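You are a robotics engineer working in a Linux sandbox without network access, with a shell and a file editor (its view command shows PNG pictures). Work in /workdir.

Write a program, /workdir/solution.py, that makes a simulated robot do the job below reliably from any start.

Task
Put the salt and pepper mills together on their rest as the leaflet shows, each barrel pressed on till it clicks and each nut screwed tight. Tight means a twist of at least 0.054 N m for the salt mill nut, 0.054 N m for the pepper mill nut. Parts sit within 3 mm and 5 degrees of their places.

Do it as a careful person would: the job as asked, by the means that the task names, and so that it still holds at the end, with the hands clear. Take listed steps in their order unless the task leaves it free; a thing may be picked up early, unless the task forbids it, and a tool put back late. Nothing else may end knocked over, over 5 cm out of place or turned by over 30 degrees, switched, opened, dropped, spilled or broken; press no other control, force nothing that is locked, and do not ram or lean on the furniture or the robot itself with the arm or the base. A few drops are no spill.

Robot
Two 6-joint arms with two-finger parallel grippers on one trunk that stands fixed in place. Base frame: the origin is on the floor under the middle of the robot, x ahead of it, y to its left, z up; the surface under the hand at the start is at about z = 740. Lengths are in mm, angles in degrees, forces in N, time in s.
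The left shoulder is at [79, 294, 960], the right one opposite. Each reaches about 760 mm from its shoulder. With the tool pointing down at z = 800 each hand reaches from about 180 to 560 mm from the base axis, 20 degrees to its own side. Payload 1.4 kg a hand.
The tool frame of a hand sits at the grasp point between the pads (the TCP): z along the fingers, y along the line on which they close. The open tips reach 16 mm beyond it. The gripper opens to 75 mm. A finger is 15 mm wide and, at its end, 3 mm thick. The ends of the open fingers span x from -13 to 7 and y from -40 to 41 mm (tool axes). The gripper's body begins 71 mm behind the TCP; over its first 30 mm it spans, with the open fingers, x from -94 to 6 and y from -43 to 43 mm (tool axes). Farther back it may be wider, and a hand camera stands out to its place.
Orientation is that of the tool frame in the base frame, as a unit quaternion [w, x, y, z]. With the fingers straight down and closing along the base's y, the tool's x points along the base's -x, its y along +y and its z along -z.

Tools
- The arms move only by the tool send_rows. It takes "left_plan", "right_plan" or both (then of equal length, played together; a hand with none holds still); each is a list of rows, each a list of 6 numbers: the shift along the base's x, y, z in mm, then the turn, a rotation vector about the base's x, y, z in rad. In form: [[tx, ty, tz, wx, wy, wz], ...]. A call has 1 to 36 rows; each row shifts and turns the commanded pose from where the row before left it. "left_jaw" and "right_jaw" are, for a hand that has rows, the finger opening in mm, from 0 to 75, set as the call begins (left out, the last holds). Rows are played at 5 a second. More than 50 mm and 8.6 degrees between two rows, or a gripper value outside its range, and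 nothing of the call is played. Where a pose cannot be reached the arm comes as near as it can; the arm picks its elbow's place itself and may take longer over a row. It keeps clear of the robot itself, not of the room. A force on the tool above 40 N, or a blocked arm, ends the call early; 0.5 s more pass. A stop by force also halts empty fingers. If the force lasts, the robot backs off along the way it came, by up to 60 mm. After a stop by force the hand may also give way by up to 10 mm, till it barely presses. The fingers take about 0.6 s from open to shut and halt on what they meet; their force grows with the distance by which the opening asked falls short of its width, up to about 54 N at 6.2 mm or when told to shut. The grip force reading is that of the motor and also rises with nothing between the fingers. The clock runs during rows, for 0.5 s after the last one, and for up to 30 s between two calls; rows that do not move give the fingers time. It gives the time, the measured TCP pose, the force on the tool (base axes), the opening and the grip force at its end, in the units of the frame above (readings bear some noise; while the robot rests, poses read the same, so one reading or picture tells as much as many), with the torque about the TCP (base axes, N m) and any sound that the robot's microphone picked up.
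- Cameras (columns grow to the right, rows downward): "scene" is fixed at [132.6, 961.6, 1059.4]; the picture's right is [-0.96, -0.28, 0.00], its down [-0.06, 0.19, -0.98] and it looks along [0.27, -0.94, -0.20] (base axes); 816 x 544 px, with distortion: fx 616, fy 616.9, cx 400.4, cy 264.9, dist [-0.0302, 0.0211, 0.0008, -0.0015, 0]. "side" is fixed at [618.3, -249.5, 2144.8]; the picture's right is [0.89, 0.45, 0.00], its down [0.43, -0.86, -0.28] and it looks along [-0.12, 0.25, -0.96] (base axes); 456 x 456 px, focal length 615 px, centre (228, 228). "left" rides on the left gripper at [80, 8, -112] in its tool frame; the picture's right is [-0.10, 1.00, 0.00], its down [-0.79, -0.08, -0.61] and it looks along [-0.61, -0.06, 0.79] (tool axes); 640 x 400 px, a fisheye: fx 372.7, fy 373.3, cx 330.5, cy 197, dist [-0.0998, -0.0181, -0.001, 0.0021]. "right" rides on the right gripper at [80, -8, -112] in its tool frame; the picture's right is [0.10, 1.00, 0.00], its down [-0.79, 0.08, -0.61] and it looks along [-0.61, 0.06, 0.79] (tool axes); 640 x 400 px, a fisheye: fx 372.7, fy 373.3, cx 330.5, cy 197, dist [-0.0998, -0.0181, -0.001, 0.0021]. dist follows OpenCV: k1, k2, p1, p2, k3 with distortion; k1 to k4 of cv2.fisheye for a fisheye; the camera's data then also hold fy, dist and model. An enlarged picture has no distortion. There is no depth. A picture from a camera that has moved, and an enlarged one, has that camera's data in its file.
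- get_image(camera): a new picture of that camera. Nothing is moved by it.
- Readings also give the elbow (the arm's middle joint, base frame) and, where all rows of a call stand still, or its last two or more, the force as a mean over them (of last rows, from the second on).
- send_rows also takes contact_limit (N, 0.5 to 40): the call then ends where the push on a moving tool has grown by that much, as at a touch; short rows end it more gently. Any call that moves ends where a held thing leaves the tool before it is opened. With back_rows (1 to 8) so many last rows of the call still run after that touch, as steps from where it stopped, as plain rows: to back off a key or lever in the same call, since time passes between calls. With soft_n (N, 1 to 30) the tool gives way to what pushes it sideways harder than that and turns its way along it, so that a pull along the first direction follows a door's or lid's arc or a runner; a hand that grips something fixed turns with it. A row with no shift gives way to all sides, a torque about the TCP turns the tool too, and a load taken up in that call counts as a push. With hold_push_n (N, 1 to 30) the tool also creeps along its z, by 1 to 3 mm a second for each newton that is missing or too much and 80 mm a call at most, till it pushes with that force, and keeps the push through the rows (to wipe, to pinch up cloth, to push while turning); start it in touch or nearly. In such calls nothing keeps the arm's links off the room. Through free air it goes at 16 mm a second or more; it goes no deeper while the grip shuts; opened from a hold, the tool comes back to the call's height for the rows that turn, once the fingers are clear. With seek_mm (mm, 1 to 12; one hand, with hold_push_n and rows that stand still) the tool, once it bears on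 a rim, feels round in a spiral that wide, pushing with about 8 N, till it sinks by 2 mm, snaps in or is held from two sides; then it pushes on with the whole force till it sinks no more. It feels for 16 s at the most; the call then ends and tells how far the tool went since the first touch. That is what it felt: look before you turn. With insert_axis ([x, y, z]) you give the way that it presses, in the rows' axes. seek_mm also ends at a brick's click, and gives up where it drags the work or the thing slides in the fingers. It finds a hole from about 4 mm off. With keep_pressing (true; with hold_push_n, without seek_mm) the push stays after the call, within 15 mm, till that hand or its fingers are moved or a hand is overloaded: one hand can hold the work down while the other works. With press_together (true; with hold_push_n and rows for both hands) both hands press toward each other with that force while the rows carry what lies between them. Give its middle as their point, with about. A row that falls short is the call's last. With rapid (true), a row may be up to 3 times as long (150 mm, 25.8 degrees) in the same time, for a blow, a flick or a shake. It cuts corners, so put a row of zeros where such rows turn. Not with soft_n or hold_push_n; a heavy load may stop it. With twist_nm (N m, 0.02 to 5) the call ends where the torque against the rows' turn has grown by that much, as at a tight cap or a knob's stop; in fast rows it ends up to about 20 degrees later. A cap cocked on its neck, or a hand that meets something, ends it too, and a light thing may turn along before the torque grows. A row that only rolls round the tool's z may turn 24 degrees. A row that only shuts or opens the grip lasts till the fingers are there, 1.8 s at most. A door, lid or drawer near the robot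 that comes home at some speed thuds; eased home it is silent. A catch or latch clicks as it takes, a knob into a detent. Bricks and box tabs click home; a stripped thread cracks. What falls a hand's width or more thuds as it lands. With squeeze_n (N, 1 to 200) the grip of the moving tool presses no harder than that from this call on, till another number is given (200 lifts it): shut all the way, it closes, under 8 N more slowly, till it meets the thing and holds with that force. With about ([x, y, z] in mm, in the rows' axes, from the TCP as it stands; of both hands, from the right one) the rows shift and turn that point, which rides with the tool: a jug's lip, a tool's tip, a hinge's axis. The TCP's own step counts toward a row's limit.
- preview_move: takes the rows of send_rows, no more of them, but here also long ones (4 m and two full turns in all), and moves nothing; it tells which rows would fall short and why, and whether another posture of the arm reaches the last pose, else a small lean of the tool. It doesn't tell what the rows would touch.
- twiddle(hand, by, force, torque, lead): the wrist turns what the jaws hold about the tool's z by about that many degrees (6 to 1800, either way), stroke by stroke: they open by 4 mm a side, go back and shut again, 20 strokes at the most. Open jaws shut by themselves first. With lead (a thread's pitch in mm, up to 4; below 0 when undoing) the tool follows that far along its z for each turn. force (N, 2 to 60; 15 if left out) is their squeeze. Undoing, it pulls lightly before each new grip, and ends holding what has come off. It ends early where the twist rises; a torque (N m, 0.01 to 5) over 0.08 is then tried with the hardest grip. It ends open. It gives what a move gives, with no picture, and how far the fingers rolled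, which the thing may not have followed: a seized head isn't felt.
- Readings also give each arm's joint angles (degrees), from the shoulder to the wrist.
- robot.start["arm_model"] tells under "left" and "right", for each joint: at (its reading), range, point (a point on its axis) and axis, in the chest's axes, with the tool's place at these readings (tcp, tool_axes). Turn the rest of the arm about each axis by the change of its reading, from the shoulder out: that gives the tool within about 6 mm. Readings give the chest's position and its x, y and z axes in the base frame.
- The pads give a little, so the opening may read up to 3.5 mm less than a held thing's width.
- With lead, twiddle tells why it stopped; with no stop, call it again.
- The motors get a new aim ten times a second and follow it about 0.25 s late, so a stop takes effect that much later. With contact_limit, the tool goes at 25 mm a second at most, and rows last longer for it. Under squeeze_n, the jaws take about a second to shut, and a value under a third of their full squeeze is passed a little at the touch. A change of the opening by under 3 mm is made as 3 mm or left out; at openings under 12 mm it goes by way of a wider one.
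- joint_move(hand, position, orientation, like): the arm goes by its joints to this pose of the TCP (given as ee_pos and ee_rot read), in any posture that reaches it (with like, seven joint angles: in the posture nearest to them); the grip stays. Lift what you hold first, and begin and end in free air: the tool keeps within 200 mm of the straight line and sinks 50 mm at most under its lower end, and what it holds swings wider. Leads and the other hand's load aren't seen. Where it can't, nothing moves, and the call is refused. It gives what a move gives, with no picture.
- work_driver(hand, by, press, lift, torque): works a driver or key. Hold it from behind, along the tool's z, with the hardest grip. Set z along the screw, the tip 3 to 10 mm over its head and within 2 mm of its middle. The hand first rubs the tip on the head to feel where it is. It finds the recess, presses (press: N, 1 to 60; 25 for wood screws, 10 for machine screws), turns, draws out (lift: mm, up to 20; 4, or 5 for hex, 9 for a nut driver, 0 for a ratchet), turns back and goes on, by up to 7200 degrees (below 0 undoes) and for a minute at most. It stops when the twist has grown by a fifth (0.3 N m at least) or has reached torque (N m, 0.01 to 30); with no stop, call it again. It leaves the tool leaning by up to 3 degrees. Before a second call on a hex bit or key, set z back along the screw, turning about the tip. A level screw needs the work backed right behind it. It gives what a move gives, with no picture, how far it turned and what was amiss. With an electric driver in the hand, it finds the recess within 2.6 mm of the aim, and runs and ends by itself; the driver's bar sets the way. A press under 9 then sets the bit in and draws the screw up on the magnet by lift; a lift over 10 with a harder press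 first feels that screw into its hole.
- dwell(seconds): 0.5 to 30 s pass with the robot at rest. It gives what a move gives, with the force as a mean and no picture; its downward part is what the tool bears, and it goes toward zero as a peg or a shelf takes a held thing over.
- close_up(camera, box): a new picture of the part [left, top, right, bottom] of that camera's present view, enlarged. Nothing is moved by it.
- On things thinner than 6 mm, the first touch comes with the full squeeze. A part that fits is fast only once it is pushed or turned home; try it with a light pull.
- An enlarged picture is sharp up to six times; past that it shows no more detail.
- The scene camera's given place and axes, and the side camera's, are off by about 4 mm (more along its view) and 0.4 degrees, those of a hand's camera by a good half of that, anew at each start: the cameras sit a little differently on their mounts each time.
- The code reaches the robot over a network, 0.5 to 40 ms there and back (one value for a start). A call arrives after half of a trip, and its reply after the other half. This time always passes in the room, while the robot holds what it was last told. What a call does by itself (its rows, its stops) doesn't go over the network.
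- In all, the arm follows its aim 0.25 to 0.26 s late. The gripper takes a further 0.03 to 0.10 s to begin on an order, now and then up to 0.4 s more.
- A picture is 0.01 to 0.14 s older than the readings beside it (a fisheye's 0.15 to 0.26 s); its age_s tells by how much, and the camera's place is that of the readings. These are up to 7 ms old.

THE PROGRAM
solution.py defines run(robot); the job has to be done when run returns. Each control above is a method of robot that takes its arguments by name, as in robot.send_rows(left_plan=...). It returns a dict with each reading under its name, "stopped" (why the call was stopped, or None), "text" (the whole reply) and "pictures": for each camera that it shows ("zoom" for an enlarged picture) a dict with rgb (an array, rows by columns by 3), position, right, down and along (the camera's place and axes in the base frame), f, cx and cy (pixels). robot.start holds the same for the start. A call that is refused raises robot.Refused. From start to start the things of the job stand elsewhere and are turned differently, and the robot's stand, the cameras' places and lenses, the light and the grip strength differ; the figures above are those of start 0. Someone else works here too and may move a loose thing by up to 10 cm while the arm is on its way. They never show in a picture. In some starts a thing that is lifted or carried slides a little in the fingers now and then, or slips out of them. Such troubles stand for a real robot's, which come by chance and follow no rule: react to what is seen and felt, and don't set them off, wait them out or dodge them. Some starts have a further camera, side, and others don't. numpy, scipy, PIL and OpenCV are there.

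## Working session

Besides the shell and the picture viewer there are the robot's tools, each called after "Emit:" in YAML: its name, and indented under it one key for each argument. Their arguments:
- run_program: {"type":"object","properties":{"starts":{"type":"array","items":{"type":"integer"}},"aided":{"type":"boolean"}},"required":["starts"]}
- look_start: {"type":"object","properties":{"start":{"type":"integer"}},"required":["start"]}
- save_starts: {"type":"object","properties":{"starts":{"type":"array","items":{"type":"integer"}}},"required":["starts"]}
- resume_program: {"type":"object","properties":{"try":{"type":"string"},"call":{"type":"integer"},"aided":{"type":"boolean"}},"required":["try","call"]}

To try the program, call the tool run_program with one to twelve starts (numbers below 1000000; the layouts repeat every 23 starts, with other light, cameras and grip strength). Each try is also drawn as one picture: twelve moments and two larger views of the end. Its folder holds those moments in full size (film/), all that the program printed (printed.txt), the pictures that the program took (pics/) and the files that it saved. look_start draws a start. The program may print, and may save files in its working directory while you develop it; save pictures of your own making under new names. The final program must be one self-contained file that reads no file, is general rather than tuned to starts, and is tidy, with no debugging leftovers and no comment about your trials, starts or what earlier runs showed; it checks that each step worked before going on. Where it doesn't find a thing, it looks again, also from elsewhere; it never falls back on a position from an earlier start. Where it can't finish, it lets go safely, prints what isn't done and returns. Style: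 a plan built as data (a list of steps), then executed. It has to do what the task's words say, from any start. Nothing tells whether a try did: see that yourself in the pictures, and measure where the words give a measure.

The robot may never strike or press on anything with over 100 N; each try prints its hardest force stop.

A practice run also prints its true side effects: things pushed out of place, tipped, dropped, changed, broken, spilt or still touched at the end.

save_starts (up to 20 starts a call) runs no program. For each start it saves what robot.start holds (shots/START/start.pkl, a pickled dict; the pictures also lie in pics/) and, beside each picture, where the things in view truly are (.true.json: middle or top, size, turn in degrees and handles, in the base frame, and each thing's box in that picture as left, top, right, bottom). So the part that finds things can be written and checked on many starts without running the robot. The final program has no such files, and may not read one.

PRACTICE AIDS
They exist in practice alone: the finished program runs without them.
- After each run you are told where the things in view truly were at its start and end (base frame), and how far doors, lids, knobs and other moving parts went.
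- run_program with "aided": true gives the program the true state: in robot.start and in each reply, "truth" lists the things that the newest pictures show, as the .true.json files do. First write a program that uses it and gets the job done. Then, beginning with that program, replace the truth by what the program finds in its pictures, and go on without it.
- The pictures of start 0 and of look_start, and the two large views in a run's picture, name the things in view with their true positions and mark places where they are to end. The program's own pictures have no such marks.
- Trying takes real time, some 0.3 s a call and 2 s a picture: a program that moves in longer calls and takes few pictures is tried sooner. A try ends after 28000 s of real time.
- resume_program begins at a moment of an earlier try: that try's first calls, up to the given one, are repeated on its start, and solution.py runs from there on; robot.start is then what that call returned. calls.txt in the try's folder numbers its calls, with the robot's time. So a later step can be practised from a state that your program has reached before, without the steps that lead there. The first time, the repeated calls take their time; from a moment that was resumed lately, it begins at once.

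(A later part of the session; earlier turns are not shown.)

Emit:
run_program:
  starts: [0,2,3,4,5,7,8,9,13,14,18,19]
  aided: true

```text
start 0: the program ran to its end; ended at 690 s after 484 calls; force stops 0; side effects: none; picture: runs/021_start0/film.png
truly, at the start (base frame, mm): mill rest middle [354.0, 15.0, 750.0], turned -165.0 degrees; salt mill foot middle [583.0, -258.0, 754.0], turned -120.0 degrees; salt mill shaft middle [590.0, -157.0, 828.0], turned -90.0 degrees; salt burr ring middle [470.0, 184.0, 751.0], turned 86.0 degrees; spacer sleeve middle [567.0, -7.0, 751.0], turned 97.0 degrees; guide collar middle [751.0, -186.0, 749.0], turned 84.0 degrees; salt mill head middle [519.0, 86.0, 758.0], turned 162.0 degrees; pepper mill foot middle [566.0, 411.0, 754.0], turned -169.0 degrees; pepper mill shaft middle [589.0, -93.0, 828.0], turned -65.0 degrees; pepper burr ring middle [722.0, -90.0, 751.0], turned 174.0 degrees; spacer sleeve middle [620.0, 149.0, 751.0], turned -43.0 degrees; guide collar middle [600.0, 79.0, 749.0], turned -129.0 degrees; pepper mill head middle [248.0, 246.0, 758.0], turned 40.0 degrees; salt mill barrel middle [510.0, 293.0, 766.0], turned -31.0 degrees; salt mill nut middle [377.0, -98.0, 749.0], turned -57.0 degrees; pepper mill barrel middle [457.0, -206.0, 766.0], turned -91.0 degrees
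truly, at the end (base frame, mm): mill rest middle [354.0, 15.0, 750.0], turned -165.0 degrees; salt mill foot middle [405.0, 19.0, 767.0], turned -43.0 degrees; salt mill shaft middle [405.0, 19.0, 829.0], turned -42.0 degrees; salt burr ring middle [404.0, 19.0, 780.0], turned 137.0 degrees; spacer sleeve middle [567.0, -7.0, 751.0], turned 97.0 degrees; guide collar middle [751.0, -186.0, 749.0], turned 84.0 degrees; salt mill head middle [519.0, 86.0, 758.0], turned 162.0 degrees; pepper mill foot middle [566.0, 411.0, 754.0], turned -169.0 degrees; pepper mill shaft middle [589.0, -93.0, 828.0], turned -65.0 degrees; pepper burr ring middle [722.0, -90.0, 751.0], turned 174.0 degrees; spacer sleeve middle [404.0, 20.0, 792.0], turned -65.0 degrees; guide collar middle [600.0, 79.0, 749.0], turned -129.0 degrees; pepper mill head middle [248.0, 246.0, 758.0], turned 40.0 degrees; salt mill barrel middle [400.0, 22.0, 819.0], turned 99.0 degrees; salt mill nut middle [377.0, -98.0, 749.0], turned -57.0 degrees; pepper mill barrel middle [457.0, -206.0, 766.0], turned -91.0 degrees
FAIL 12 press home the salt mill's barrel it did not come out right
0 salt real 898 484 calls; troubles 0

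start 2: the program ran to its end; ended at 808 s after 568 calls; force stops 1, the hardest at 40 N; side effects: none; picture: runs/021_start2/film.png
truly, at the start (base frame, mm): mill rest middle [486.0, 69.0, 750.0], turned -95.0 degrees; salt mill foot middle [608.0, 194.0, 754.0], turned 148.0 degrees; salt mill shaft middle [580.0, -152.0, 828.0], turned -60.0 degrees; salt burr ring middle [406.0, 298.0, 751.0], turned -157.0 degrees; spacer sleeve middle [645.0, -40.0, 751.0], turned 158.0 degrees; guide collar middle [373.0, -240.0, 749.0], turned 9.0 degrees; salt mill head middle [355.0, -30.0, 758.0], turned -55.0 degrees; pepper mill foot middle [334.0, 210.0, 754.0], turned 97.0 degrees; pepper mill shaft middle [547.0, -97.0, 828.0], turned -35.0 degrees; pepper burr ring middle [369.0, -337.0, 751.0], turned 27.0 degrees; spacer sleeve middle [458.0, -217.0, 751.0], turned -26.0 degrees; guide collar middle [625.0, 317.0, 749.0], turned -64.0 degrees; pepper mill head middle [548.0, 350.0, 758.0], turned 5.0 degrees; salt mill barrel middle [537.0, 277.0, 766.0], turned -1.0 degrees; salt mill nut middle [484.0, -282.0, 749.0], turned 173.0 degrees; pepper mill barrel middle [655.0, -283.0, 766.0], turned -20.0 degrees
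truly, at the end (base frame, mm): mill rest middle [486.0, 69.0, 750.0], turned -95.0 degrees; salt mill foot middle [501.0, 118.0, 767.0], turned 124.0 degrees; salt mill shaft middle [497.0, 125.0, 829.0], turned -25.0 degrees; salt burr ring middle [501.0, 118.0, 780.0], turned 124.0 degrees; guide collar middle [373.0, -240.0, 749.0], turned 9.0 degrees; salt mill head middle [355.0, -30.0, 758.0], turned -55.0 degrees; pepper mill foot middle [334.0, 210.0, 754.0], turned 97.0 degrees; pepper mill shaft middle [547.0, -97.0, 828.0], turned -36.0 degrees; pepper burr ring middle [369.0, -337.0, 751.0], turned 27.0 degrees; spacer sleeve middle [458.0, -217.0, 751.0], turned -26.0 degrees; guide collar middle [625.0, 317.0, 749.0], turned -64.0 degrees; pepper mill head middle [548.0, 350.0, 758.0], turned 5.0 degrees; salt mill barrel middle [492.0, 125.0, 821.0], turned -127.0 degrees; salt mill nut middle [484.0, -282.0, 749.0], turned 173.0 degrees; pepper mill barrel middle [655.0, -283.0, 766.0], turned -20.0 degrees; pepper mill nut middle [453.0, 357.0, 749.0], turned 163.0 degrees
FAIL 12 press home the salt mill's barrel the barrel is not where it should be
8 salt real 1043 568 calls; troubles 13

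start 3: the program ran to its end; ended at 684 s after 478 calls; force stops 0; side effects: none; picture: runs/021_start3/film.png
truly, at the start (base frame, mm): mill rest middle [408.0, -46.0, 750.0], turned 9.0 degrees; salt mill foot middle [645.0, -23.0, 754.0], turned -85.0 degrees; salt mill shaft middle [566.0, -192.0, 828.0], turned -95.0 degrees; salt burr ring middle [324.0, 206.0, 751.0], turned -79.0 degrees; spacer sleeve middle [490.0, 209.0, 751.0], turned -72.0 degrees; guide collar middle [684.0, -183.0, 749.0], turned 100.0 degrees; salt mill head middle [437.0, 127.0, 758.0], turned 1.0 degrees; pepper mill foot middle [599.0, 217.0, 754.0], turned 103.0 degrees; pepper mill shaft middle [572.0, -129.0, 828.0], turned -70.0 degrees; pepper burr ring middle [492.0, -235.0, 751.0], turned -3.0 degrees; spacer sleeve middle [390.0, 58.0, 751.0], turned 2.0 degrees; guide collar middle [613.0, 353.0, 749.0], turned -136.0 degrees; pepper mill head middle [424.0, 330.0, 758.0], turned 72.0 degrees; salt mill barrel middle [576.0, 108.0, 766.0], turned -16.0 degrees; salt mill nut middle [559.0, -36.0, 749.0], turned 145.0 degrees; pepper mill barrel middle [464.0, -322.0, 766.0], turned 138.0 degrees
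truly, at the end (base frame, mm): mill rest middle [408.0, -46.0, 750.0], turned 9.0 degrees; salt mill foot middle [357.0, -45.0, 767.0], turned -130.0 degrees; salt mill shaft middle [357.0, -45.0, 829.0], turned -50.0 degrees; salt burr ring middle [357.0, -45.0, 781.0], turned 49.0 degrees; spacer sleeve middle [357.0, -44.0, 792.0], turned -111.0 degrees; guide collar middle [684.0, -183.0, 749.0], turned 100.0 degrees; salt mill head middle [437.0, 127.0, 758.0], turned 1.0 degrees; pepper mill foot middle [599.0, 217.0, 754.0], turned 103.0 degrees; pepper mill shaft middle [571.0, -129.0, 828.0], turned -71.0 degrees; pepper burr ring middle [492.0, -235.0, 751.0], turned -3.0 degrees; spacer sleeve middle [390.0, 58.0, 751.0], turned 2.0 degrees; guide collar middle [613.0, 353.0, 749.0], turned -136.0 degrees; pepper mill head middle [424.0, 330.0, 758.0], turned 72.0 degrees; salt mill barrel middle [354.0, -49.0, 818.0], turned 139.0 degrees; salt mill nut middle [559.0, -36.0, 749.0], turned 145.0 degrees; pepper mill barrel middle [464.0, -322.0, 766.0], turned 138.0 degrees
FAIL 12 press home the salt mill's barrel it did not come out right
8 salt real 883 478 calls; troubles 0

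start 4: the program ran to its end; ended at 229 s after 174 calls; force stops 0; side effects: salt shaft is still touched; picture: runs/021_start4/film.png
truly, at the start (base frame, mm): mill rest middle [480.0, -70.0, 750.0], turned -90.0 degrees; salt mill foot middle [415.0, -300.0, 754.0], turned -15.0 degrees; salt mill shaft middle [542.0, -333.0, 828.0], turned -105.0 degrees; salt burr ring middle [627.0, 162.0, 751.0], turned -76.0 degrees; spacer sleeve middle [366.0, -32.0, 751.0], turned 162.0 degrees; guide collar middle [678.0, -252.0, 749.0], turned 5.0 degrees; salt mill head middle [381.0, 87.0, 758.0], turned 4.0 degrees; pepper mill foot middle [545.0, 171.0, 754.0], turned 91.0 degrees; pepper mill shaft middle [559.0, -271.0, 828.0], turned -80.0 degrees; pepper burr ring middle [310.0, -109.0, 751.0], turned -44.0 degrees; spacer sleeve middle [406.0, -199.0, 751.0], turned 79.0 degrees; guide collar middle [515.0, 89.0, 749.0], turned 27.0 degrees; pepper mill head middle [442.0, 198.0, 758.0], turned -40.0 degrees; salt mill barrel middle [627.0, 44.0, 766.0], turned 136.0 degrees; salt mill nut middle [428.0, -411.0, 749.0], turned -2.0 degrees; pepper mill barrel middle [598.0, -206.0, 766.0], turned -102.0 degrees
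truly, at the end (base frame, mm): mill rest middle [480.0, -70.0, 750.0], turned -90.0 degrees; salt mill foot middle [490.0, -19.0, 767.0], turned 30.0 degrees; salt mill shaft middle [490.0, -17.0, 839.0], turned -58.0 degrees; salt burr ring middle [627.0, 162.0, 751.0], turned -76.0 degrees; spacer sleeve middle [366.0, -32.0, 751.0], turned 162.0 degrees; guide collar middle [678.0, -252.0, 749.0], turned 5.0 degrees; salt mill head middle [381.0, 87.0, 758.0], turned 4.0 degrees; pepper mill foot middle [545.0, 171.0, 754.0], turned 91.0 degrees; pepper mill shaft middle [558.0, -271.0, 828.0], turned -81.0 degrees; pepper burr ring middle [310.0, -109.0, 751.0], turned -44.0 degrees; spacer sleeve middle [406.0, -199.0, 751.0], turned 79.0 degrees; guide collar middle [515.0, 89.0, 749.0], turned 27.0 degrees; pepper mill head middle [442.0, 198.0, 758.0], turned -40.0 degrees; salt mill barrel middle [627.0, 44.0, 766.0], turned 136.0 degrees; salt mill nut middle [428.0, -411.0, 749.0], turned -2.0 degrees; pepper mill barrel middle [598.0, -206.0, 766.0], turned -102.0 degrees
FAIL 5 fit the salt mill's shaft a pose is beyond the reach of the right arm
6 salt real 376 174 calls; troubles 9

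start 5: the program ran to its end; ended at 647 s after 456 calls; force stops 0; side effects: none; picture: runs/021_start5/film.png
truly, at the start (base frame, mm): mill rest middle [477.0, 87.0, 750.0], turned -90.0 degrees; salt mill foot middle [459.0, -149.0, 754.0], turned -108.0 degrees; salt mill shaft middle [591.0, -101.0, 828.0], turned -87.0 degrees; salt burr ring middle [459.0, 308.0, 751.0], turned 171.0 degrees; spacer sleeve middle [336.0, 41.0, 751.0], turned -69.0 degrees; guide collar middle [448.0, -297.0, 749.0], turned -12.0 degrees; salt mill head middle [365.0, 201.0, 758.0], turned -67.0 degrees; pepper mill foot middle [554.0, 414.0, 754.0], turned -43.0 degrees; pepper mill shaft middle [588.0, -37.0, 828.0], turned -62.0 degrees; pepper burr ring middle [339.0, 92.0, 751.0], turned -84.0 degrees; spacer sleeve middle [592.0, -205.0, 751.0], turned 21.0 degrees; guide collar middle [343.0, 396.0, 749.0], turned 28.0 degrees; pepper mill head middle [615.0, 95.0, 758.0], turned -92.0 degrees; salt mill barrel middle [545.0, 307.0, 766.0], turned 101.0 degrees; salt mill nut middle [390.0, -202.0, 749.0], turned 161.0 degrees; pepper mill barrel middle [733.0, -145.0, 766.0], turned 38.0 degrees
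truly, at the end (base frame, mm): mill rest middle [477.0, 87.0, 750.0], turned -90.0 degrees; salt mill foot middle [487.0, 137.0, 767.0], turned -31.0 degrees; salt mill shaft middle [487.0, 137.0, 829.0], turned -50.0 degrees; salt burr ring middle [486.0, 137.0, 780.0], turned 148.0 degrees; spacer sleeve middle [487.0, 137.0, 792.0], turned 111.0 degrees; guide collar middle [448.0, -297.0, 749.0], turned -12.0 degrees; salt mill head middle [365.0, 201.0, 758.0], turned -67.0 degrees; pepper mill foot middle [554.0, 414.0, 754.0], turned -43.0 degrees; pepper mill shaft middle [587.0, -37.0, 828.0], turned -64.0 degrees; pepper burr ring middle [339.0, 92.0, 751.0], turned -84.0 degrees; spacer sleeve middle [592.0, -205.0, 751.0], turned 21.0 degrees; guide collar middle [343.0, 396.0, 749.0], turned 28.0 degrees; pepper mill head middle [615.0, 95.0, 758.0], turned -92.0 degrees; salt mill barrel middle [487.0, 137.0, 815.0], turned 154.0 degrees; salt mill nut middle [390.0, -202.0, 749.0], turned 161.0 degrees; pepper mill barrel middle [733.0, -145.0, 766.0], turned 38.0 degrees
FAIL 12 press home the salt mill's barrel the barrel is not where it should be
1 salt real 914 456 calls; troubles 3

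start 7: the program ran to its end; ended at 444 s after 319 calls; force stops 0; side effects: none; picture: runs/021_start7/film.png
truly, at the start (base frame, mm): mill rest middle [480.0, -20.0, 750.0], turned -90.0 degrees; salt mill foot middle [369.0, -370.0, 754.0], turned -141.0 degrees; salt mill shaft middle [637.0, -103.0, 828.0], turned -72.0 degrees; salt burr ring middle [211.0, 159.0, 751.0], turned 12.0 degrees; spacer sleeve middle [271.0, 228.0, 751.0], turned 70.0 degrees; guide collar middle [388.0, -193.0, 749.0], turned 83.0 degrees; salt mill head middle [352.0, 36.0, 758.0], turned -112.0 degrees; pepper mill foot middle [461.0, 307.0, 754.0], turned -82.0 degrees; pepper mill shaft middle [618.0, -42.0, 828.0], turned -47.0 degrees; pepper burr ring middle [305.0, -211.0, 751.0], turned 149.0 degrees; spacer sleeve middle [653.0, 67.0, 751.0], turned -57.0 degrees; guide collar middle [502.0, 195.0, 749.0], turned -177.0 degrees; pepper mill head middle [516.0, -207.0, 758.0], turned -90.0 degrees; salt mill barrel middle [423.0, 172.0, 766.0], turned 93.0 degrees; salt mill nut middle [381.0, -136.0, 749.0], turned -85.0 degrees; pepper mill barrel middle [629.0, -362.0, 766.0], turned 70.0 degrees
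truly, at the end (base frame, mm): mill rest middle [480.0, -20.0, 750.0], turned -90.0 degrees; salt mill foot middle [490.0, 31.0, 767.0], turned -40.0 degrees; salt mill shaft middle [491.0, 31.0, 829.0], turned -52.0 degrees; salt burr ring middle [490.0, 31.0, 780.0], turned -41.0 degrees; spacer sleeve middle [500.0, 38.0, 802.0], turned -29.0 degrees; guide collar middle [388.0, -193.0, 749.0], turned 83.0 degrees; salt mill head middle [352.0, 36.0, 758.0], turned -112.0 degrees; pepper mill foot middle [461.0, 307.0, 754.0], turned -82.0 degrees; pepper mill shaft middle [618.0, -42.0, 828.0], turned -47.0 degrees; pepper burr ring middle [305.0, -211.0, 751.0], turned 149.0 degrees; spacer sleeve middle [653.0, 67.0, 751.0], turned -57.0 degrees; guide collar middle [502.0, 195.0, 749.0], turned -177.0 degrees; pepper mill head middle [516.0, -207.0, 758.0], turned -90.0 degrees; salt mill barrel middle [423.0, 172.0, 766.0], turned 93.0 degrees; salt mill nut middle [381.0, -136.0, 749.0], turned -85.0 degrees; pepper mill barrel middle [629.0, -362.0, 766.0], turned 70.0 degrees
FAIL 9 fit the salt mill's sleeve no way is found to bring the sleeve to its place
9 salt real 597 319 calls; troubles 10

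start 8: the program ran to its end; ended at 755 s after 505 calls; force stops 0; side effects: salt barrel is still touched; picture: runs/021_start8/film.png
truly, at the start (base frame, mm): mill rest middle [473.0, 35.0, 750.0], turned -90.0 degrees; salt mill foot middle [271.0, -26.0, 754.0], turned 23.0 degrees; salt mill shaft middle [651.0, -125.0, 828.0], turned -71.0 degrees; salt burr ring middle [498.0, 337.0, 751.0], turned -6.0 degrees; spacer sleeve middle [549.0, 147.0, 751.0], turned -57.0 degrees; guide collar middle [704.0, -217.0, 749.0], turned 62.0 degrees; salt mill head middle [414.0, 293.0, 758.0], turned -124.0 degrees; pepper mill foot middle [301.0, 452.0, 754.0], turned 36.0 degrees; pepper mill shaft middle [630.0, -65.0, 828.0], turned -46.0 degrees; pepper burr ring middle [332.0, 129.0, 751.0], turned -167.0 degrees; spacer sleeve middle [579.0, 87.0, 751.0], turned -83.0 degrees; guide collar middle [420.0, 209.0, 749.0], turned 156.0 degrees; pepper mill head middle [600.0, 218.0, 758.0], turned -126.0 degrees; salt mill barrel middle [607.0, 346.0, 766.0], turned 7.0 degrees; salt mill nut middle [348.0, -179.0, 749.0], turned 84.0 degrees; pepper mill barrel middle [519.0, -179.0, 766.0], turned 127.0 degrees
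truly, at the end (base frame, mm): mill rest middle [473.0, 35.0, 750.0], turned -90.0 degrees; salt mill foot middle [483.0, 85.0, 767.0], turned -22.0 degrees; salt mill shaft middle [483.0, 84.0, 829.0], turned -40.0 degrees; salt burr ring middle [483.0, 85.0, 780.0], turned -22.0 degrees; spacer sleeve middle [483.0, 84.0, 792.0], turned -15.0 degrees; guide collar middle [704.0, -217.0, 749.0], turned 62.0 degrees; salt mill head middle [414.0, 293.0, 758.0], turned -124.0 degrees; pepper mill foot middle [301.0, 452.0, 754.0], turned 36.0 degrees; pepper mill shaft middle [630.0, -64.0, 828.0], turned -47.0 degrees; pepper burr ring middle [332.0, 129.0, 751.0], turned -167.0 degrees; spacer sleeve middle [579.0, 87.0, 751.0], turned -83.0 degrees; guide collar middle [420.0, 209.0, 749.0], turned 156.0 degrees; pepper mill head middle [600.0, 218.0, 758.0], turned -126.0 degrees; salt mill barrel middle [484.0, 84.0, 815.0], turned 139.0 degrees; salt mill nut middle [348.0, -179.0, 749.0], turned 84.0 degrees; pepper mill barrel middle [519.0, -179.0, 766.0], turned 127.0 degrees
FAIL 12 press home the salt mill's barrel the right arm was stopped: stopped in row 6 (right hand): the arm was blocked (hand on something outside); the commanded pose is now the measured one
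0 salt real 967 505 calls; troubles 6

start 9: the program ran to its end; ended at 655 s after 463 calls; force stops 0; side effects: pepper barrel is still touched; picture: runs/021_start9/film.png
truly, at the start (base frame, mm): mill rest middle [562.0, 134.0, 750.0], turned -8.0 degrees; salt mill foot middle [273.0, -94.0, 754.0], turned -14.0 degrees; salt mill shaft middle [544.0, -81.0, 828.0], turned -79.0 degrees; salt burr ring middle [410.0, 203.0, 751.0], turned 78.0 degrees; spacer sleeve middle [384.0, 354.0, 751.0], turned 1.0 degrees; guide collar middle [405.0, -197.0, 749.0], turned -143.0 degrees; salt mill head middle [396.0, 99.0, 758.0], turned 163.0 degrees; pepper mill foot middle [340.0, 233.0, 754.0], turned 178.0 degrees; pepper mill shaft middle [531.0, -18.0, 828.0], turned -54.0 degrees; pepper burr ring middle [344.0, -14.0, 751.0], turned -68.0 degrees; spacer sleeve middle [659.0, -140.0, 751.0], turned 49.0 degrees; guide collar middle [429.0, 279.0, 749.0], turned -40.0 degrees; pepper mill head middle [621.0, 258.0, 758.0], turned 96.0 degrees; salt mill barrel middle [525.0, 370.0, 766.0], turned 42.0 degrees; salt mill nut middle [679.0, -7.0, 749.0], turned 48.0 degrees; pepper mill barrel middle [432.0, -276.0, 766.0], turned 179.0 degrees
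truly, at the end (base frame, mm): mill rest middle [562.0, 134.0, 750.0], turned -8.0 degrees; salt mill foot middle [273.0, -94.0, 754.0], turned -14.0 degrees; salt mill shaft middle [543.0, -80.0, 828.0], turned -78.0 degrees; salt burr ring middle [410.0, 203.0, 751.0], turned 78.0 degrees; spacer sleeve middle [384.0, 354.0, 751.0], turned 1.0 degrees; guide collar middle [405.0, -197.0, 749.0], turned -143.0 degrees; salt mill head middle [396.0, 99.0, 758.0], turned 163.0 degrees; pepper mill foot middle [614.0, 137.0, 767.0], turned 168.0 degrees; pepper mill shaft middle [610.0, 140.0, 829.0], turned -26.0 degrees; pepper burr ring middle [613.0, 138.0, 780.0], turned -12.0 degrees; spacer sleeve middle [612.0, 139.0, 793.0], turned 91.0 degrees; guide collar middle [429.0, 279.0, 749.0], turned -40.0 degrees; pepper mill head middle [621.0, 258.0, 758.0], turned 96.0 degrees; salt mill barrel middle [525.0, 370.0, 766.0], turned 42.0 degrees; salt mill nut middle [679.0, -7.0, 749.0], turned 48.0 degrees; pepper mill barrel middle [609.0, 144.0, 820.0], turned -171.0 degrees
FAIL 14 press home the pepper mill's barrel the left arm was stopped: stopped in row 11 (left hand): the arm was blocked (hand on something outside); the commanded pose is now the measured one
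3 pepper real 866 463 calls; troubles 10

start 13: the program ran to its end; ended at 753 s after 470 calls; force stops 0; side effects: none; picture: runs/021_start13/film.png
truly, at the start (base frame, mm): mill rest middle [490.0, -82.0, 750.0], turned -91.0 degrees; salt mill foot middle [371.0, -242.0, 754.0], turned 26.0 degrees; salt mill shaft middle [530.0, -320.0, 828.0], turned -114.0 degrees; salt burr ring middle [576.0, 279.0, 751.0], turned -75.0 degrees; spacer sleeve middle [525.0, 101.0, 751.0], turned 43.0 degrees; guide collar middle [374.0, -92.0, 749.0], turned -97.0 degrees; salt mill head middle [376.0, 34.0, 758.0], turned 60.0 degrees; pepper mill foot middle [269.0, 170.0, 754.0], turned -2.0 degrees; pepper mill shaft middle [556.0, -262.0, 828.0], turned -89.0 degrees; pepper burr ring middle [473.0, -457.0, 751.0], turned 24.0 degrees; spacer sleeve middle [462.0, 144.0, 751.0], turned -143.0 degrees; guide collar middle [471.0, 250.0, 749.0], turned 144.0 degrees; pepper mill head middle [604.0, -25.0, 758.0], turned 82.0 degrees; salt mill barrel middle [574.0, 173.0, 766.0], turned 99.0 degrees; salt mill nut middle [435.0, -353.0, 749.0], turned 145.0 degrees; pepper mill barrel middle [622.0, -124.0, 766.0], turned -163.0 degrees
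truly, at the end (base frame, mm): mill rest middle [490.0, -82.0, 750.0], turned -91.0 degrees; salt mill foot middle [371.0, -242.0, 754.0], turned 26.0 degrees; salt mill shaft middle [530.0, -320.0, 828.0], turned -113.0 degrees; salt burr ring middle [576.0, 279.0, 751.0], turned -75.0 degrees; spacer sleeve middle [587.0, -56.0, 747.0], turned 70.0 degrees; guide collar middle [374.0, -92.0, 749.0], turned -97.0 degrees; salt mill head middle [376.0, 34.0, 758.0], turned 60.0 degrees; pepper mill foot middle [499.0, -132.0, 767.0], turned 9.0 degrees; pepper mill shaft middle [590.0, -94.0, 757.0], turned -54.0 degrees; pepper burr ring middle [566.0, -113.0, 758.0], turned 117.0 degrees; spacer sleeve middle [462.0, 144.0, 751.0], turned -143.0 degrees; guide collar middle [471.0, 250.0, 749.0], turned 144.0 degrees; pepper mill head middle [604.0, -25.0, 758.0], turned 82.0 degrees; salt mill barrel middle [574.0, 173.0, 766.0], turned 99.0 degrees; salt mill nut middle [435.0, -353.0, 749.0], turned 145.0 degrees; pepper mill barrel middle [629.0, -126.0, 766.0], turned -88.0 degrees
FAIL 10 fit the pepper mill's sleeve no way is found to bring the sleeve to its place
7 pepper real 912 470 calls; troubles 12

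start 14: the program ran to its end; ended at 63 s after 44 calls; force stops 0; side effects: none; picture: runs/021_start14/film.png
truly, at the start (base frame, mm): mill rest middle [431.0, 34.0, 750.0], turned -16.0 degrees; salt mill foot middle [380.0, -117.0, 754.0], turned 168.0 degrees; salt mill shaft middle [596.0, -125.0, 828.0], turned -109.0 degrees; salt burr ring middle [575.0, 196.0, 751.0], turned 108.0 degrees; spacer sleeve middle [577.0, 29.0, 751.0], turned 78.0 degrees; guide collar middle [505.0, -133.0, 749.0], turned -148.0 degrees; salt mill head middle [475.0, 217.0, 758.0], turned -42.0 degrees; pepper mill foot middle [348.0, 251.0, 754.0], turned -114.0 degrees; pepper mill shaft middle [617.0, -64.0, 828.0], turned -84.0 degrees; pepper burr ring middle [346.0, -289.0, 751.0], turned -174.0 degrees; spacer sleeve middle [489.0, -215.0, 751.0], turned -21.0 degrees; guide collar middle [419.0, 385.0, 749.0], turned -22.0 degrees; pepper mill head middle [627.0, 96.0, 758.0], turned -118.0 degrees; salt mill barrel middle [601.0, 308.0, 766.0], turned 104.0 degrees; salt mill nut middle [549.0, -393.0, 749.0], turned 59.0 degrees; pepper mill barrel middle [450.0, -276.0, 766.0], turned 1.0 degrees
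truly, at the end (base frame, mm): mill rest middle [431.0, 34.0, 750.0], turned -16.0 degrees; salt mill foot middle [380.0, -117.0, 754.0], turned 168.0 degrees; salt mill shaft middle [596.0, -125.0, 828.0], turned -109.0 degrees; salt burr ring middle [575.0, 196.0, 751.0], turned 108.0 degrees; spacer sleeve middle [577.0, 29.0, 751.0], turned 78.0 degrees; guide collar middle [505.0, -133.0, 749.0], turned -148.0 degrees; salt mill head middle [475.0, 217.0, 758.0], turned -42.0 degrees; pepper mill foot middle [348.0, 251.0, 754.0], turned -114.0 degrees; pepper mill shaft middle [617.0, -64.0, 828.0], turned -84.0 degrees; pepper burr ring middle [346.0, -289.0, 751.0], turned -174.0 degrees; spacer sleeve middle [489.0, -215.0, 751.0], turned -21.0 degrees; guide collar middle [419.0, 385.0, 749.0], turned -22.0 degrees; pepper mill head middle [627.0, 96.0, 758.0], turned -118.0 degrees; salt mill barrel middle [601.0, 308.0, 766.0], turned 104.0 degrees; salt mill nut middle [549.0, -393.0, 749.0], turned 59.0 degrees; pepper mill barrel middle [450.0, -276.0, 766.0], turned 1.0 degrees
FAIL 2 find the parts a pose is beyond the reach of the right arm
11 pepper real 57 44 calls; troubles 10

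start 18: the program ran to its end; ended at 849 s after 601 calls; force stops 0; side effects: none; picture: runs/021_start18/film.png
truly, at the start (base frame, mm): mill rest middle [378.0, -35.0, 750.0], turned 4.0 degrees; salt mill foot middle [519.0, -146.0, 754.0], turned -110.0 degrees; salt mill shaft middle [562.0, -49.0, 828.0], turned -80.0 degrees; salt burr ring middle [545.0, 164.0, 751.0], turned -97.0 degrees; spacer sleeve middle [628.0, -123.0, 751.0], turned 59.0 degrees; guide collar middle [400.0, -300.0, 749.0], turned -123.0 degrees; salt mill head middle [351.0, 258.0, 758.0], turned -106.0 degrees; pepper mill foot middle [456.0, 288.0, 754.0], turned 25.0 degrees; pepper mill shaft middle [551.0, 14.0, 828.0], turned -55.0 degrees; pepper burr ring middle [395.0, -196.0, 751.0], turned -89.0 degrees; spacer sleeve middle [353.0, 80.0, 751.0], turned -180.0 degrees; guide collar middle [281.0, 71.0, 749.0], turned 157.0 degrees; pepper mill head middle [615.0, 202.0, 758.0], turned 21.0 degrees; salt mill barrel middle [575.0, 314.0, 766.0], turned 158.0 degrees; salt mill nut middle [582.0, -148.0, 749.0], turned 16.0 degrees; pepper mill barrel middle [602.0, -278.0, 766.0], turned 111.0 degrees
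truly, at the end (base frame, mm): mill rest middle [378.0, -35.0, 750.0], turned 4.0 degrees; salt mill foot middle [327.0, -29.0, 767.0], turned -129.0 degrees; salt mill shaft middle [328.0, -29.0, 829.0], turned -42.0 degrees; salt burr ring middle [327.0, -29.0, 780.0], turned -129.0 degrees; spacer sleeve middle [327.0, -30.0, 792.0], turned 151.0 degrees; guide collar middle [400.0, -300.0, 749.0], turned -123.0 degrees; salt mill head middle [351.0, 258.0, 758.0], turned -106.0 degrees; pepper mill foot middle [456.0, 288.0, 754.0], turned 25.0 degrees; pepper mill shaft middle [551.0, 14.0, 828.0], turned -56.0 degrees; pepper burr ring middle [395.0, -196.0, 751.0], turned -89.0 degrees; spacer sleeve middle [353.0, 80.0, 751.0], turned -180.0 degrees; guide collar middle [281.0, 71.0, 749.0], turned 157.0 degrees; pepper mill head middle [615.0, 202.0, 758.0], turned 21.0 degrees; salt mill barrel middle [328.0, -29.0, 815.0], turned 70.0 degrees; salt mill nut middle [582.0, -148.0, 749.0], turned 16.0 degrees; pepper mill barrel middle [602.0, -278.0, 766.0], turned 111.0 degrees
FAIL 12 press home the salt mill's barrel it did not come out right
9 salt real 1043 601 calls; troubles 3

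start 19: the program ran to its end; ended at 939 s after 622 calls; force stops 0; side effects: salt ring is still touched; picture: runs/021_start19/film.png
truly, at the start (base frame, mm): mill rest middle [535.0, 144.0, 750.0], turned -89.0 degrees; salt mill foot middle [309.0, -157.0, 754.0], turned 102.0 degrees; salt mill shaft middle [476.0, -153.0, 828.0], turned -108.0 degrees; salt burr ring middle [369.0, 223.0, 751.0], turned -3.0 degrees; spacer sleeve middle [623.0, 23.0, 751.0], turned -49.0 degrees; guide collar middle [566.0, -330.0, 749.0], turned 36.0 degrees; salt mill head middle [645.0, 93.0, 758.0], turned 98.0 degrees; pepper mill foot middle [533.0, 352.0, 754.0], turned -2.0 degrees; pepper mill shaft middle [497.0, -93.0, 828.0], turned -83.0 degrees; pepper burr ring middle [318.0, -67.0, 751.0], turned -52.0 degrees; spacer sleeve middle [304.0, 138.0, 751.0], turned -64.0 degrees; guide collar middle [502.0, -13.0, 749.0], turned -153.0 degrees; pepper mill head middle [298.0, 20.0, 758.0], turned 149.0 degrees; salt mill barrel middle [350.0, 317.0, 766.0], turned 5.0 degrees; salt mill nut middle [366.0, 5.0, 749.0], turned 76.0 degrees; pepper mill barrel middle [756.0, -187.0, 766.0], turned 78.0 degrees
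truly, at the end (base frame, mm): mill rest middle [535.0, 144.0, 750.0], turned -90.0 degrees; salt mill foot middle [546.0, 193.0, 767.0], turned 168.0 degrees; salt mill shaft middle [608.0, 182.0, 779.0], turned -99.0 degrees; salt burr ring middle [546.0, 193.0, 794.0], turned -37.0 degrees; spacer sleeve middle [623.0, 23.0, 751.0], turned -49.0 degrees; guide collar middle [566.0, -330.0, 749.0], turned 36.0 degrees; salt mill head middle [645.0, 93.0, 758.0], turned 98.0 degrees; pepper mill foot middle [533.0, 352.0, 754.0], turned -2.0 degrees; pepper mill shaft middle [496.0, -92.0, 828.0], turned -85.0 degrees; pepper burr ring middle [318.0, -67.0, 751.0], turned -52.0 degrees; spacer sleeve middle [304.0, 138.0, 751.0], turned -64.0 degrees; guide collar middle [502.0, -13.0, 749.0], turned -153.0 degrees; pepper mill head middle [298.0, 20.0, 758.0], turned 149.0 degrees; salt mill barrel middle [350.0, 317.0, 766.0], turned 5.0 degrees; salt mill nut middle [366.0, 5.0, 749.0], turned 76.0 degrees; pepper mill barrel middle [756.0, -187.0, 766.0], turned 78.0 degrees
FAIL 7 fit the salt mill's ring the ring is held up 14 mm above its seat
2 salt real 1095 622 calls; troubles 17
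```

```bash
cd /workdir; cat lg.sh; for s in 0 2 3 4 5 7 8 9 13 14 18 19; do echo "--- $s"; grep -E "TROUBLE|!!|FAIL" runs/021_start$s/log.txt | cut -c1-170 | awk '{k=$0; sub(/^\[[0-9]+\]/,"",k); if(k!=p) print; p=k}' | head -8; done
```

```text
#!/bin/bash
# lg.sh run step [max lines]
sed -n "/===== $2 /,\$p" /workdir/runs/$1/log.txt | grep -v "^  File\|^    [a-z~^]\|^     *[~^]" | cut -c1-140 | grep -v "${4:-zzzz}" | head -${3:-100}
--- 0
[484] FAIL it did not come out right
--- 2
[107] TROUBLE the foot is held up 2 mm above its seat
[165] TROUBLE the shaft is held up 12 mm above its seat
[209] !! send_rows None right hand out of reach, approached as far as the arm can: row 21 (row 21: joint 4 at its end (1 is at the shoulder); short by 9.0 mm and 1.0 degr
[209] TROUBLE the right arm was stopped: out of reach
[210] !! send_rows None right hand out of reach, approached as far as the arm can: row 2 (row 2: joint 4 at its end (1 is at the shoulder); short by 6.0 mm and 1.0 degree
[424] TROUBLE the barrel is not where it should be
[446] !! send_rows stopped in row 5 (left hand): the arm was blocked (hand on something outside); the commanded pose is now the measured one 
[446] TROUBLE the left arm was stopped: stopped in row 5 (left hand): the arm was blocked (hand on something outside); the commanded pose is now the measured one
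--- 3
[478] FAIL it did not come out right
--- 4
[146] TROUBLE the shaft is not where it should be
[150] TROUBLE a pose is beyond the reach of the right arm
[174] FAIL a pose is beyond the reach of the right arm
--- 5
[273] TROUBLE the barrel is not where it should be
[289] !! send_rows None left hand out of reach, approached as far as the arm can: row 13 (row 13: the arm would meet the robot's body; short by 5.0 mm and 0.0 degrees)
[289] TROUBLE the left arm was stopped: out of reach
[329] TROUBLE the barrel is not where it should be
[431] !! send_rows None heard: snap
[456] FAIL the barrel is not where it should be
--- 7
[241] TROUBLE the sleeve is not where it should be
[303] TROUBLE no way is found to bring the sleeve to its place
[319] FAIL no way is found to bring the sleeve to its place
--- 8
[334] !! send_rows None heard: snap
[408] !! send_rows stopped in row 7 (left hand): the arm was blocked (hand on something outside); the commanded pose is now the measured one 
[408] TROUBLE the left arm was stopped: stopped in row 7 (left hand): the arm was blocked (hand on something outside); the commanded pose is now the measured one
[425] !! send_rows stopped in row 7 (left hand): the arm was blocked (hand on something outside); the commanded pose is now the measured one 
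[425] TROUBLE the left arm was stopped: stopped in row 7 (left hand): the arm was blocked (hand on something outside); the commanded pose is now the measured one
[444] !! send_rows stopped in row 7 (left hand): the arm was blocked (hand on something outside); the commanded pose is now the measured one 
[444] TROUBLE the left arm was stopped: stopped in row 7 (left hand): the arm was blocked (hand on something outside); the commanded pose is now the measured one
[464] !! send_rows stopped in row 10 (right hand): the arm was blocked (hand on something outside); the commanded pose is now the measured one 
--- 9
[326] TROUBLE the barrel is not where it should be
[347] !! send_rows stopped in row 11 (left hand): the arm was blocked (hand on something outside); the commanded pose is now the measured one 
[347] TROUBLE the left arm was stopped: stopped in row 11 (left hand): the arm was blocked (hand on something outside); the commanded pose is now the measured one
[352] TROUBLE the barrel is not where it should be
[373] !! send_rows stopped in row 9 (left hand): the arm was blocked (hand on something outside); the commanded pose is now the measured one 
[373] TROUBLE the left arm was stopped: stopped in row 9 (left hand): the arm was blocked (hand on something outside); the commanded pose is now the measured one
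[379] TROUBLE a pose is beyond the reach of the left arm
[395] !! send_rows stopped in row 12 (left hand): the arm was blocked (hand on something outside); the commanded pose is now the measured one 
--- 13
[156] !! send_rows None left hand out of reach, approached as far as the arm can: row 28 (row 28: the arm would meet the robot's body; short by 15.0 mm and 2.0 degrees)
[156] TROUBLE the left arm was stopped: out of reach
[286] TROUBLE the shaft is held up 7 mm above its seat
[395] TROUBLE the sleeve is not where it should be
[456] TROUBLE no way is found to bring the sleeve to its place
[470] FAIL no way is found to bring the sleeve to its place
--- 14
[26] TROUBLE a pose is beyond the reach of the right arm
[44] FAIL a pose is beyond the reach of the right arm
--- 18
[234] TROUBLE the sleeve is not where it should be
[288] TROUBLE the sleeve is held up 125 mm above its seat
[322] TROUBLE the sleeve is held up 114 mm above its seat
[444] !! send_rows None heard: snap
[601] FAIL it did not come out right
--- 19
[66] TROUBLE a pose is beyond the reach of the left arm
[346] TROUBLE the ring is held up 14 mm above its seat
[379] TROUBLE the ring is held up 17 mm above its seat
[409] TROUBLE the ring is held up 14 mm above its seat
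[492] TROUBLE the ring is held up 15 mm above its seat
[556] !! send_rows stopped in row 7 (left hand): the held thing left the tool; the commanded pose is now the measured one stopped in row 7 (left hand): the held thing lef
[556] TROUBLE the left arm was stopped: stopped in row 7 (left hand): the held thing left the tool; the commanded pose is now the measured one
[600] TROUBLE the ring is held up 14 mm above its seat
```

```bash
cd /workdir; awk '/===== 11/,0' runs/021_start5/log.txt | grep -v "see rest" | cut -c1-200 | head -90
```

```text
[241] ===== 11 fit the salt mill's barrel clock 320 real 451 cpu 54
[241] PLAN barrel at [548.4 301.7 766.3] left pitch 60 bearing 350 pick 0.8 total 2.1
[243] v87 l see barrel 0.96 s4 n227 d[ 0.5 -0.7 -0.5 -0.2 -0.1] 
[245] v88 l see barrel 0.95 s11 n221 d[ 0.3  1.3 -0.4 -0.2 -0.1] 
[253] grip barrel 45.9 force [0.3 0.5 0.7] pads on part [ 0.4 -0.1 45.7]
[255] v89 l see barrel 0.95 s2 n168 d[ 0.2  0.6 -0.1 -0.1 -0.4] 
[255] place 1.3162680289438082 True [489.2 131.4 782.5]
[257] v90 l see barrel 0.85 s2 n121 d[ 3.1 -0.7  0.2  0.2 -0.3] MOVED
[257] line_up miss [-1.3  0.7  4.4] turn [ 0.1  0.5 -0.1]
[259] v91 l see barrel 0.84 s3 n125 d[-0.5  0.4  0.2 -0.  -0.1] 
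[259] v91 l see foot 0.69 s5 n255 d[ 0.1  0.4  0.3 -0.1 -0.2] 
[259]     key 71.5 now 70.5 peak 33 next 13 world 149.4
[259] line_up miss [-0.7 -1.   0.2] turn [ 0.2  0.4 -0.2]
[260]   lower 13.1 miss [-1.2 -0.6 -1.2] F [0.2 0.2 0.3]
[261]   lower 13.1 miss [-0.9 -0.7 -0.9] F [-0.6  0.5 -0.1]
[262]   lower 10.6 miss [ 0.7  0.7 -1.1] F [-0.5  0.1 -0.6]
[263]   lower 8.1 miss [ 0.8  0.9 -0.3] F [ 0.6  0.  -0.7]
[264]   lower 5.6 miss [1.4 0.1 1.4] F [-0.7  0.5  1.8]
[265]   lower 3.1 miss [1.6 0.2 3.4] F [-2.6  0.2  3. ]
[266]   lower 0.6 miss [1.6 0.2 5.5] F [-3.9  0.4  5.3]
[266] met 6.105713755232159
[270] v92 l see barrel 0.89 s4 n220 d[ 1.   0.3  1.  -0.4 -0.7] 
[270] SEATED salt barrel [ 0.3 -0.4  6.6] tilt 0.6 TRUE foot(488.0,138.0,767.0 y-31.0 t0) shaft(488.0,137.0,829.0 y-53.0 t0) ring(489.0,137.0,780.0 y151.0 t0) sleeve(488.0,137.0,792.0 y110.0 t0) barre
[270] ===== 12 press home the salt mill's barrel clock 362 real 505 cpu 56
[272] v93 l see barrel 0.06 s0 n267 d[ 0.   0.1  0.1  0.1 -0.1] 
[273] v94 l see barrel 0.07 s0 n262 d[-0.1  0.   0.   0.1  0.1] 
[273] TROUBLE the barrel is not where it should be
[277] v95 l see barrel 0.22 s2 n338 d[-0.1  0.5  0.1  0.   0.1] 
[278] v96 l see barrel 0.39 s8 n306 d[ -1.2   0.4   6.1 -11.2 -11. ] MOVED
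[280] v97 l see head 0.46 s8 n113 d[-20.6   7.6  -0.2  -0.1   0. ] MOVED
[280]     key 87.0 now 88.0 peak 2 next 1 world 86.9
[280] v97 l see shaft 0.45 s10 n328 d[-0.6  0.   0.2 -3.5 -4.9] MOVED
[280] v97 l see shaft 0.81 s5 n283 d[-0.7 -0.2 -0.3 -0.6 -0.8] 
[280]     key 23.5 now 8.0 peak 7 next 4 world 116.1
[280] v97 l see ring 0.81 s0 n165 d[-0.1  0.1  0.5 -0.1 -0.1] 
[280]     key 95.5 now 95.5 peak 26 next 20 world 95.5
[280] v97 l see nut 0.66 s0 n169 d[ 1.1  0.  -1.   0.2 -0.1] 
[282] v98 l see head 0.98 s2 n79 d[-0.1 -0.6  0.9 -0.   0.1] 
[282]     key 22.0 now 17.0 peak 2 next 2 world 22.0
[282] v98 l see head 0.70 s11 n141 d[22.8 -7.5 -1.6 -0.   0.2] MOVED
[282]     key 87.0 now 8.0 peak 1 next 0 world 87.2
[282] v98 l see shaft 0.25 s3 n332 d[ 0.1  0.   1.8 -0.5 -1. ] 
[282] v98 l see nut 0.24 s2 n173 d[-8.3  9.4  0.4 -0.  -0.1] MOVED
[284] v99 l see head 0.97 s6 n132 d[-0.7  0.7  2.   0.1  0. ] 
[284]     key 21.5 now 21.0 peak 2 next 1 world 21.5
[284] v99 l see head 0.49 s9 n104 d[ -7.8 -20.3   0.9  -0.2  -0.2] MOVED
[284]     key 85.5 now 85.0 peak 1 next 1 world 85.7
[284] v99 l see shaft 0.40 s3 n327 d[ 0.2  0.1  0.5 -0.1 -0.6] 
[284] v99 l see nut 0.61 s1 n171 d[ 1.5 -0.3 -1.2  0.1 -0.4] 
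[286] v100 l see barrel 0.54 s2 n341 d[ 0.3 -1.2 -1.3  0.   0.1] 
[286] v100 l see head 0.52 s7 n111 d[ 6.9 20.4  0.2  0.1 -0.1] MOVED
[286]     key 85.5 now 5.5 peak 1 next 1 world 85.0
[286] v100 l see shaft 0.79 s2 n405 d[-0.5 -0.1  0.1  0.  -0.1] 
[286]     key 23.0 now 11.5 peak 5 next 3 world 115.6
[286] v100 l see holder 0.93 s1 n163 d[-1.4 -0.4  0.2 -0.1 -0.1] MOVED
[286] v100 l see collar 0.52 s2 n221 d[-0.5  1.6  1.2 -0.6 -0.1] 
[286] v100 l see sleeve 0.61 s6 n216 d[ 5.5 -6.3 -4.1 -0.3 -0.4] 
[288] v101 l see head 0.68 s1 n133 d[ 0.7 -0.8 -0.4 -0.2 -0.2] 
[288]     key 85.5 now 86.0 peak 1 next 1 world 84.9
[288] v101 l see nut 0.66 s5 n158 d[-0.2  0.8  0.6 -0.3 -0.7] 
[289] !! send_rows None left hand out of reach, approached as far as the arm can: row 13 (row 13: the arm would meet the robot's body; short by 5.0 mm and 0.0 degrees)
[289] TROUBLE the left arm was stopped: out of reach
[293] v102 l see barrel 0.25 s7 n320 d[-0.4  0.6  0.7 -0.7  0.4] 
[294] v103 l see barrel 0.76 s9 n301 d[ -1.9   1.3   8.5 -11.2 -11.8] MOVED
[296] v104 l see barrel 0.81 s11 n307 d[ 1.3 -0.6 -0.2 -0.1 -0.4] 
[298] v105 l see barrel 0.81 s4 n273 d[ 0.4 -0.2  0.3 -0.1 -0.2] 
[301] press 5 [ 6.8 -2.7 -0.9] [  2.7  -0.2   6.3  30.  -80.  -10. ]
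[302] press 10 [ 6.7 -2.2 -2.5] [   1.2    0.5    7.9   10.  -120.    30. ]
[303] press 15 [ 8.7 -2.4 -4.8] [   1.5    1.1   11.2  -20.  -190.    20. ]
[304] press 20 [ 9.  -2.5 -5.9] [  1.7   0.1  17.6 -10.  -80.   30. ]
[305] press 25 [ 7.3 -2.2 -8.7] [   1.     0.3   21.6  -20.  -100.    40. ]
[306] press 30 [  6.6  -2.2 -10.9] [   1.6    0.4   25.4  -60.  -150.     0. ]
[307] press 35 [  5.2  -2.  -14.8] [   2.9    0.2   30.2  -40.  -110.    40. ]
[310] v106 l see barrel 0.20 s3 n273 d[-0.2 -0.3 -0.8 -0.1 -0.4] 
[311] v107 l see barrel 0.78 s8 n286 d[ -0.5   0.6   8.  -13.   -9.4] MOVED
[311] SEATED salt barrel [-0.3  0.1  8.1] tilt 16.1 TRUE foot(487.0,137.0,767.0 y-32.0 t0) shaft(480.0,143.0,829.0 y-52.0 t7) ring(486.0,138.0,780.0 y149.0 t0) sleeve(484.0,140.0,793.0 y111.0 t7) barr
[314] v108 l see barrel 0.80 s0 n307 d[-0.  -0.1 -0.  -0.  -0. ] 
[316] v109 l see barrel 0.77 s0 n281 d[-0.  -0.2 -0.1 -0.   0.1] 
[319] press 5 [ 3.2 -1.1 -1.6] [  1.4  -0.    4.3 -10.  -70.   30. ]
[320] press 10 [ 5.8 -1.6 -4.3] [   0.6   -0.1    8.1   10.  -170.     0. ]
[321] press 15 [ 5.8 -1.7 -5.4] [   0.1    0.4   12.   -10.  -150.    40. ]
[322] press 20 [ 5.1 -1.9 -6.5] [   0.7   -0.2   17.5  -40.  -160.    30. ]
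[323] press 25 [ 3.1 -2.1 -9.2] [   0.9    0.1   21.6  -40.  -180.     0. ]
[324] press 30 [  2.6  -2.  -10.8] [   2.1   -0.2   26.4  -30.  -180.    20. ]
[325] press 35 [  1.3  -2.3 -15.3] [   2.8   -0.    29.5  -20.  -220.    80. ]
[328] v110 l see barrel 0.23 s2 n289 d[-0.2  0.3  0.6  0.1 -0.3] 
[329] v111 l see barrel 0.27 s5 n291 d[-0.2  0.5  0.8 -0.3 -0.6] 
[329] TROUBLE the barrel is not where it should be
[333] v112 l see barrel 0.23 s4 n316 d[-0.1  0.3  0.9 -3.8  0.4] MOVED
[334] v113 l see barrel 0.78 s8 n307 d[ -2.1   1.1   7.8 -13.4  -5.3] MOVED
```

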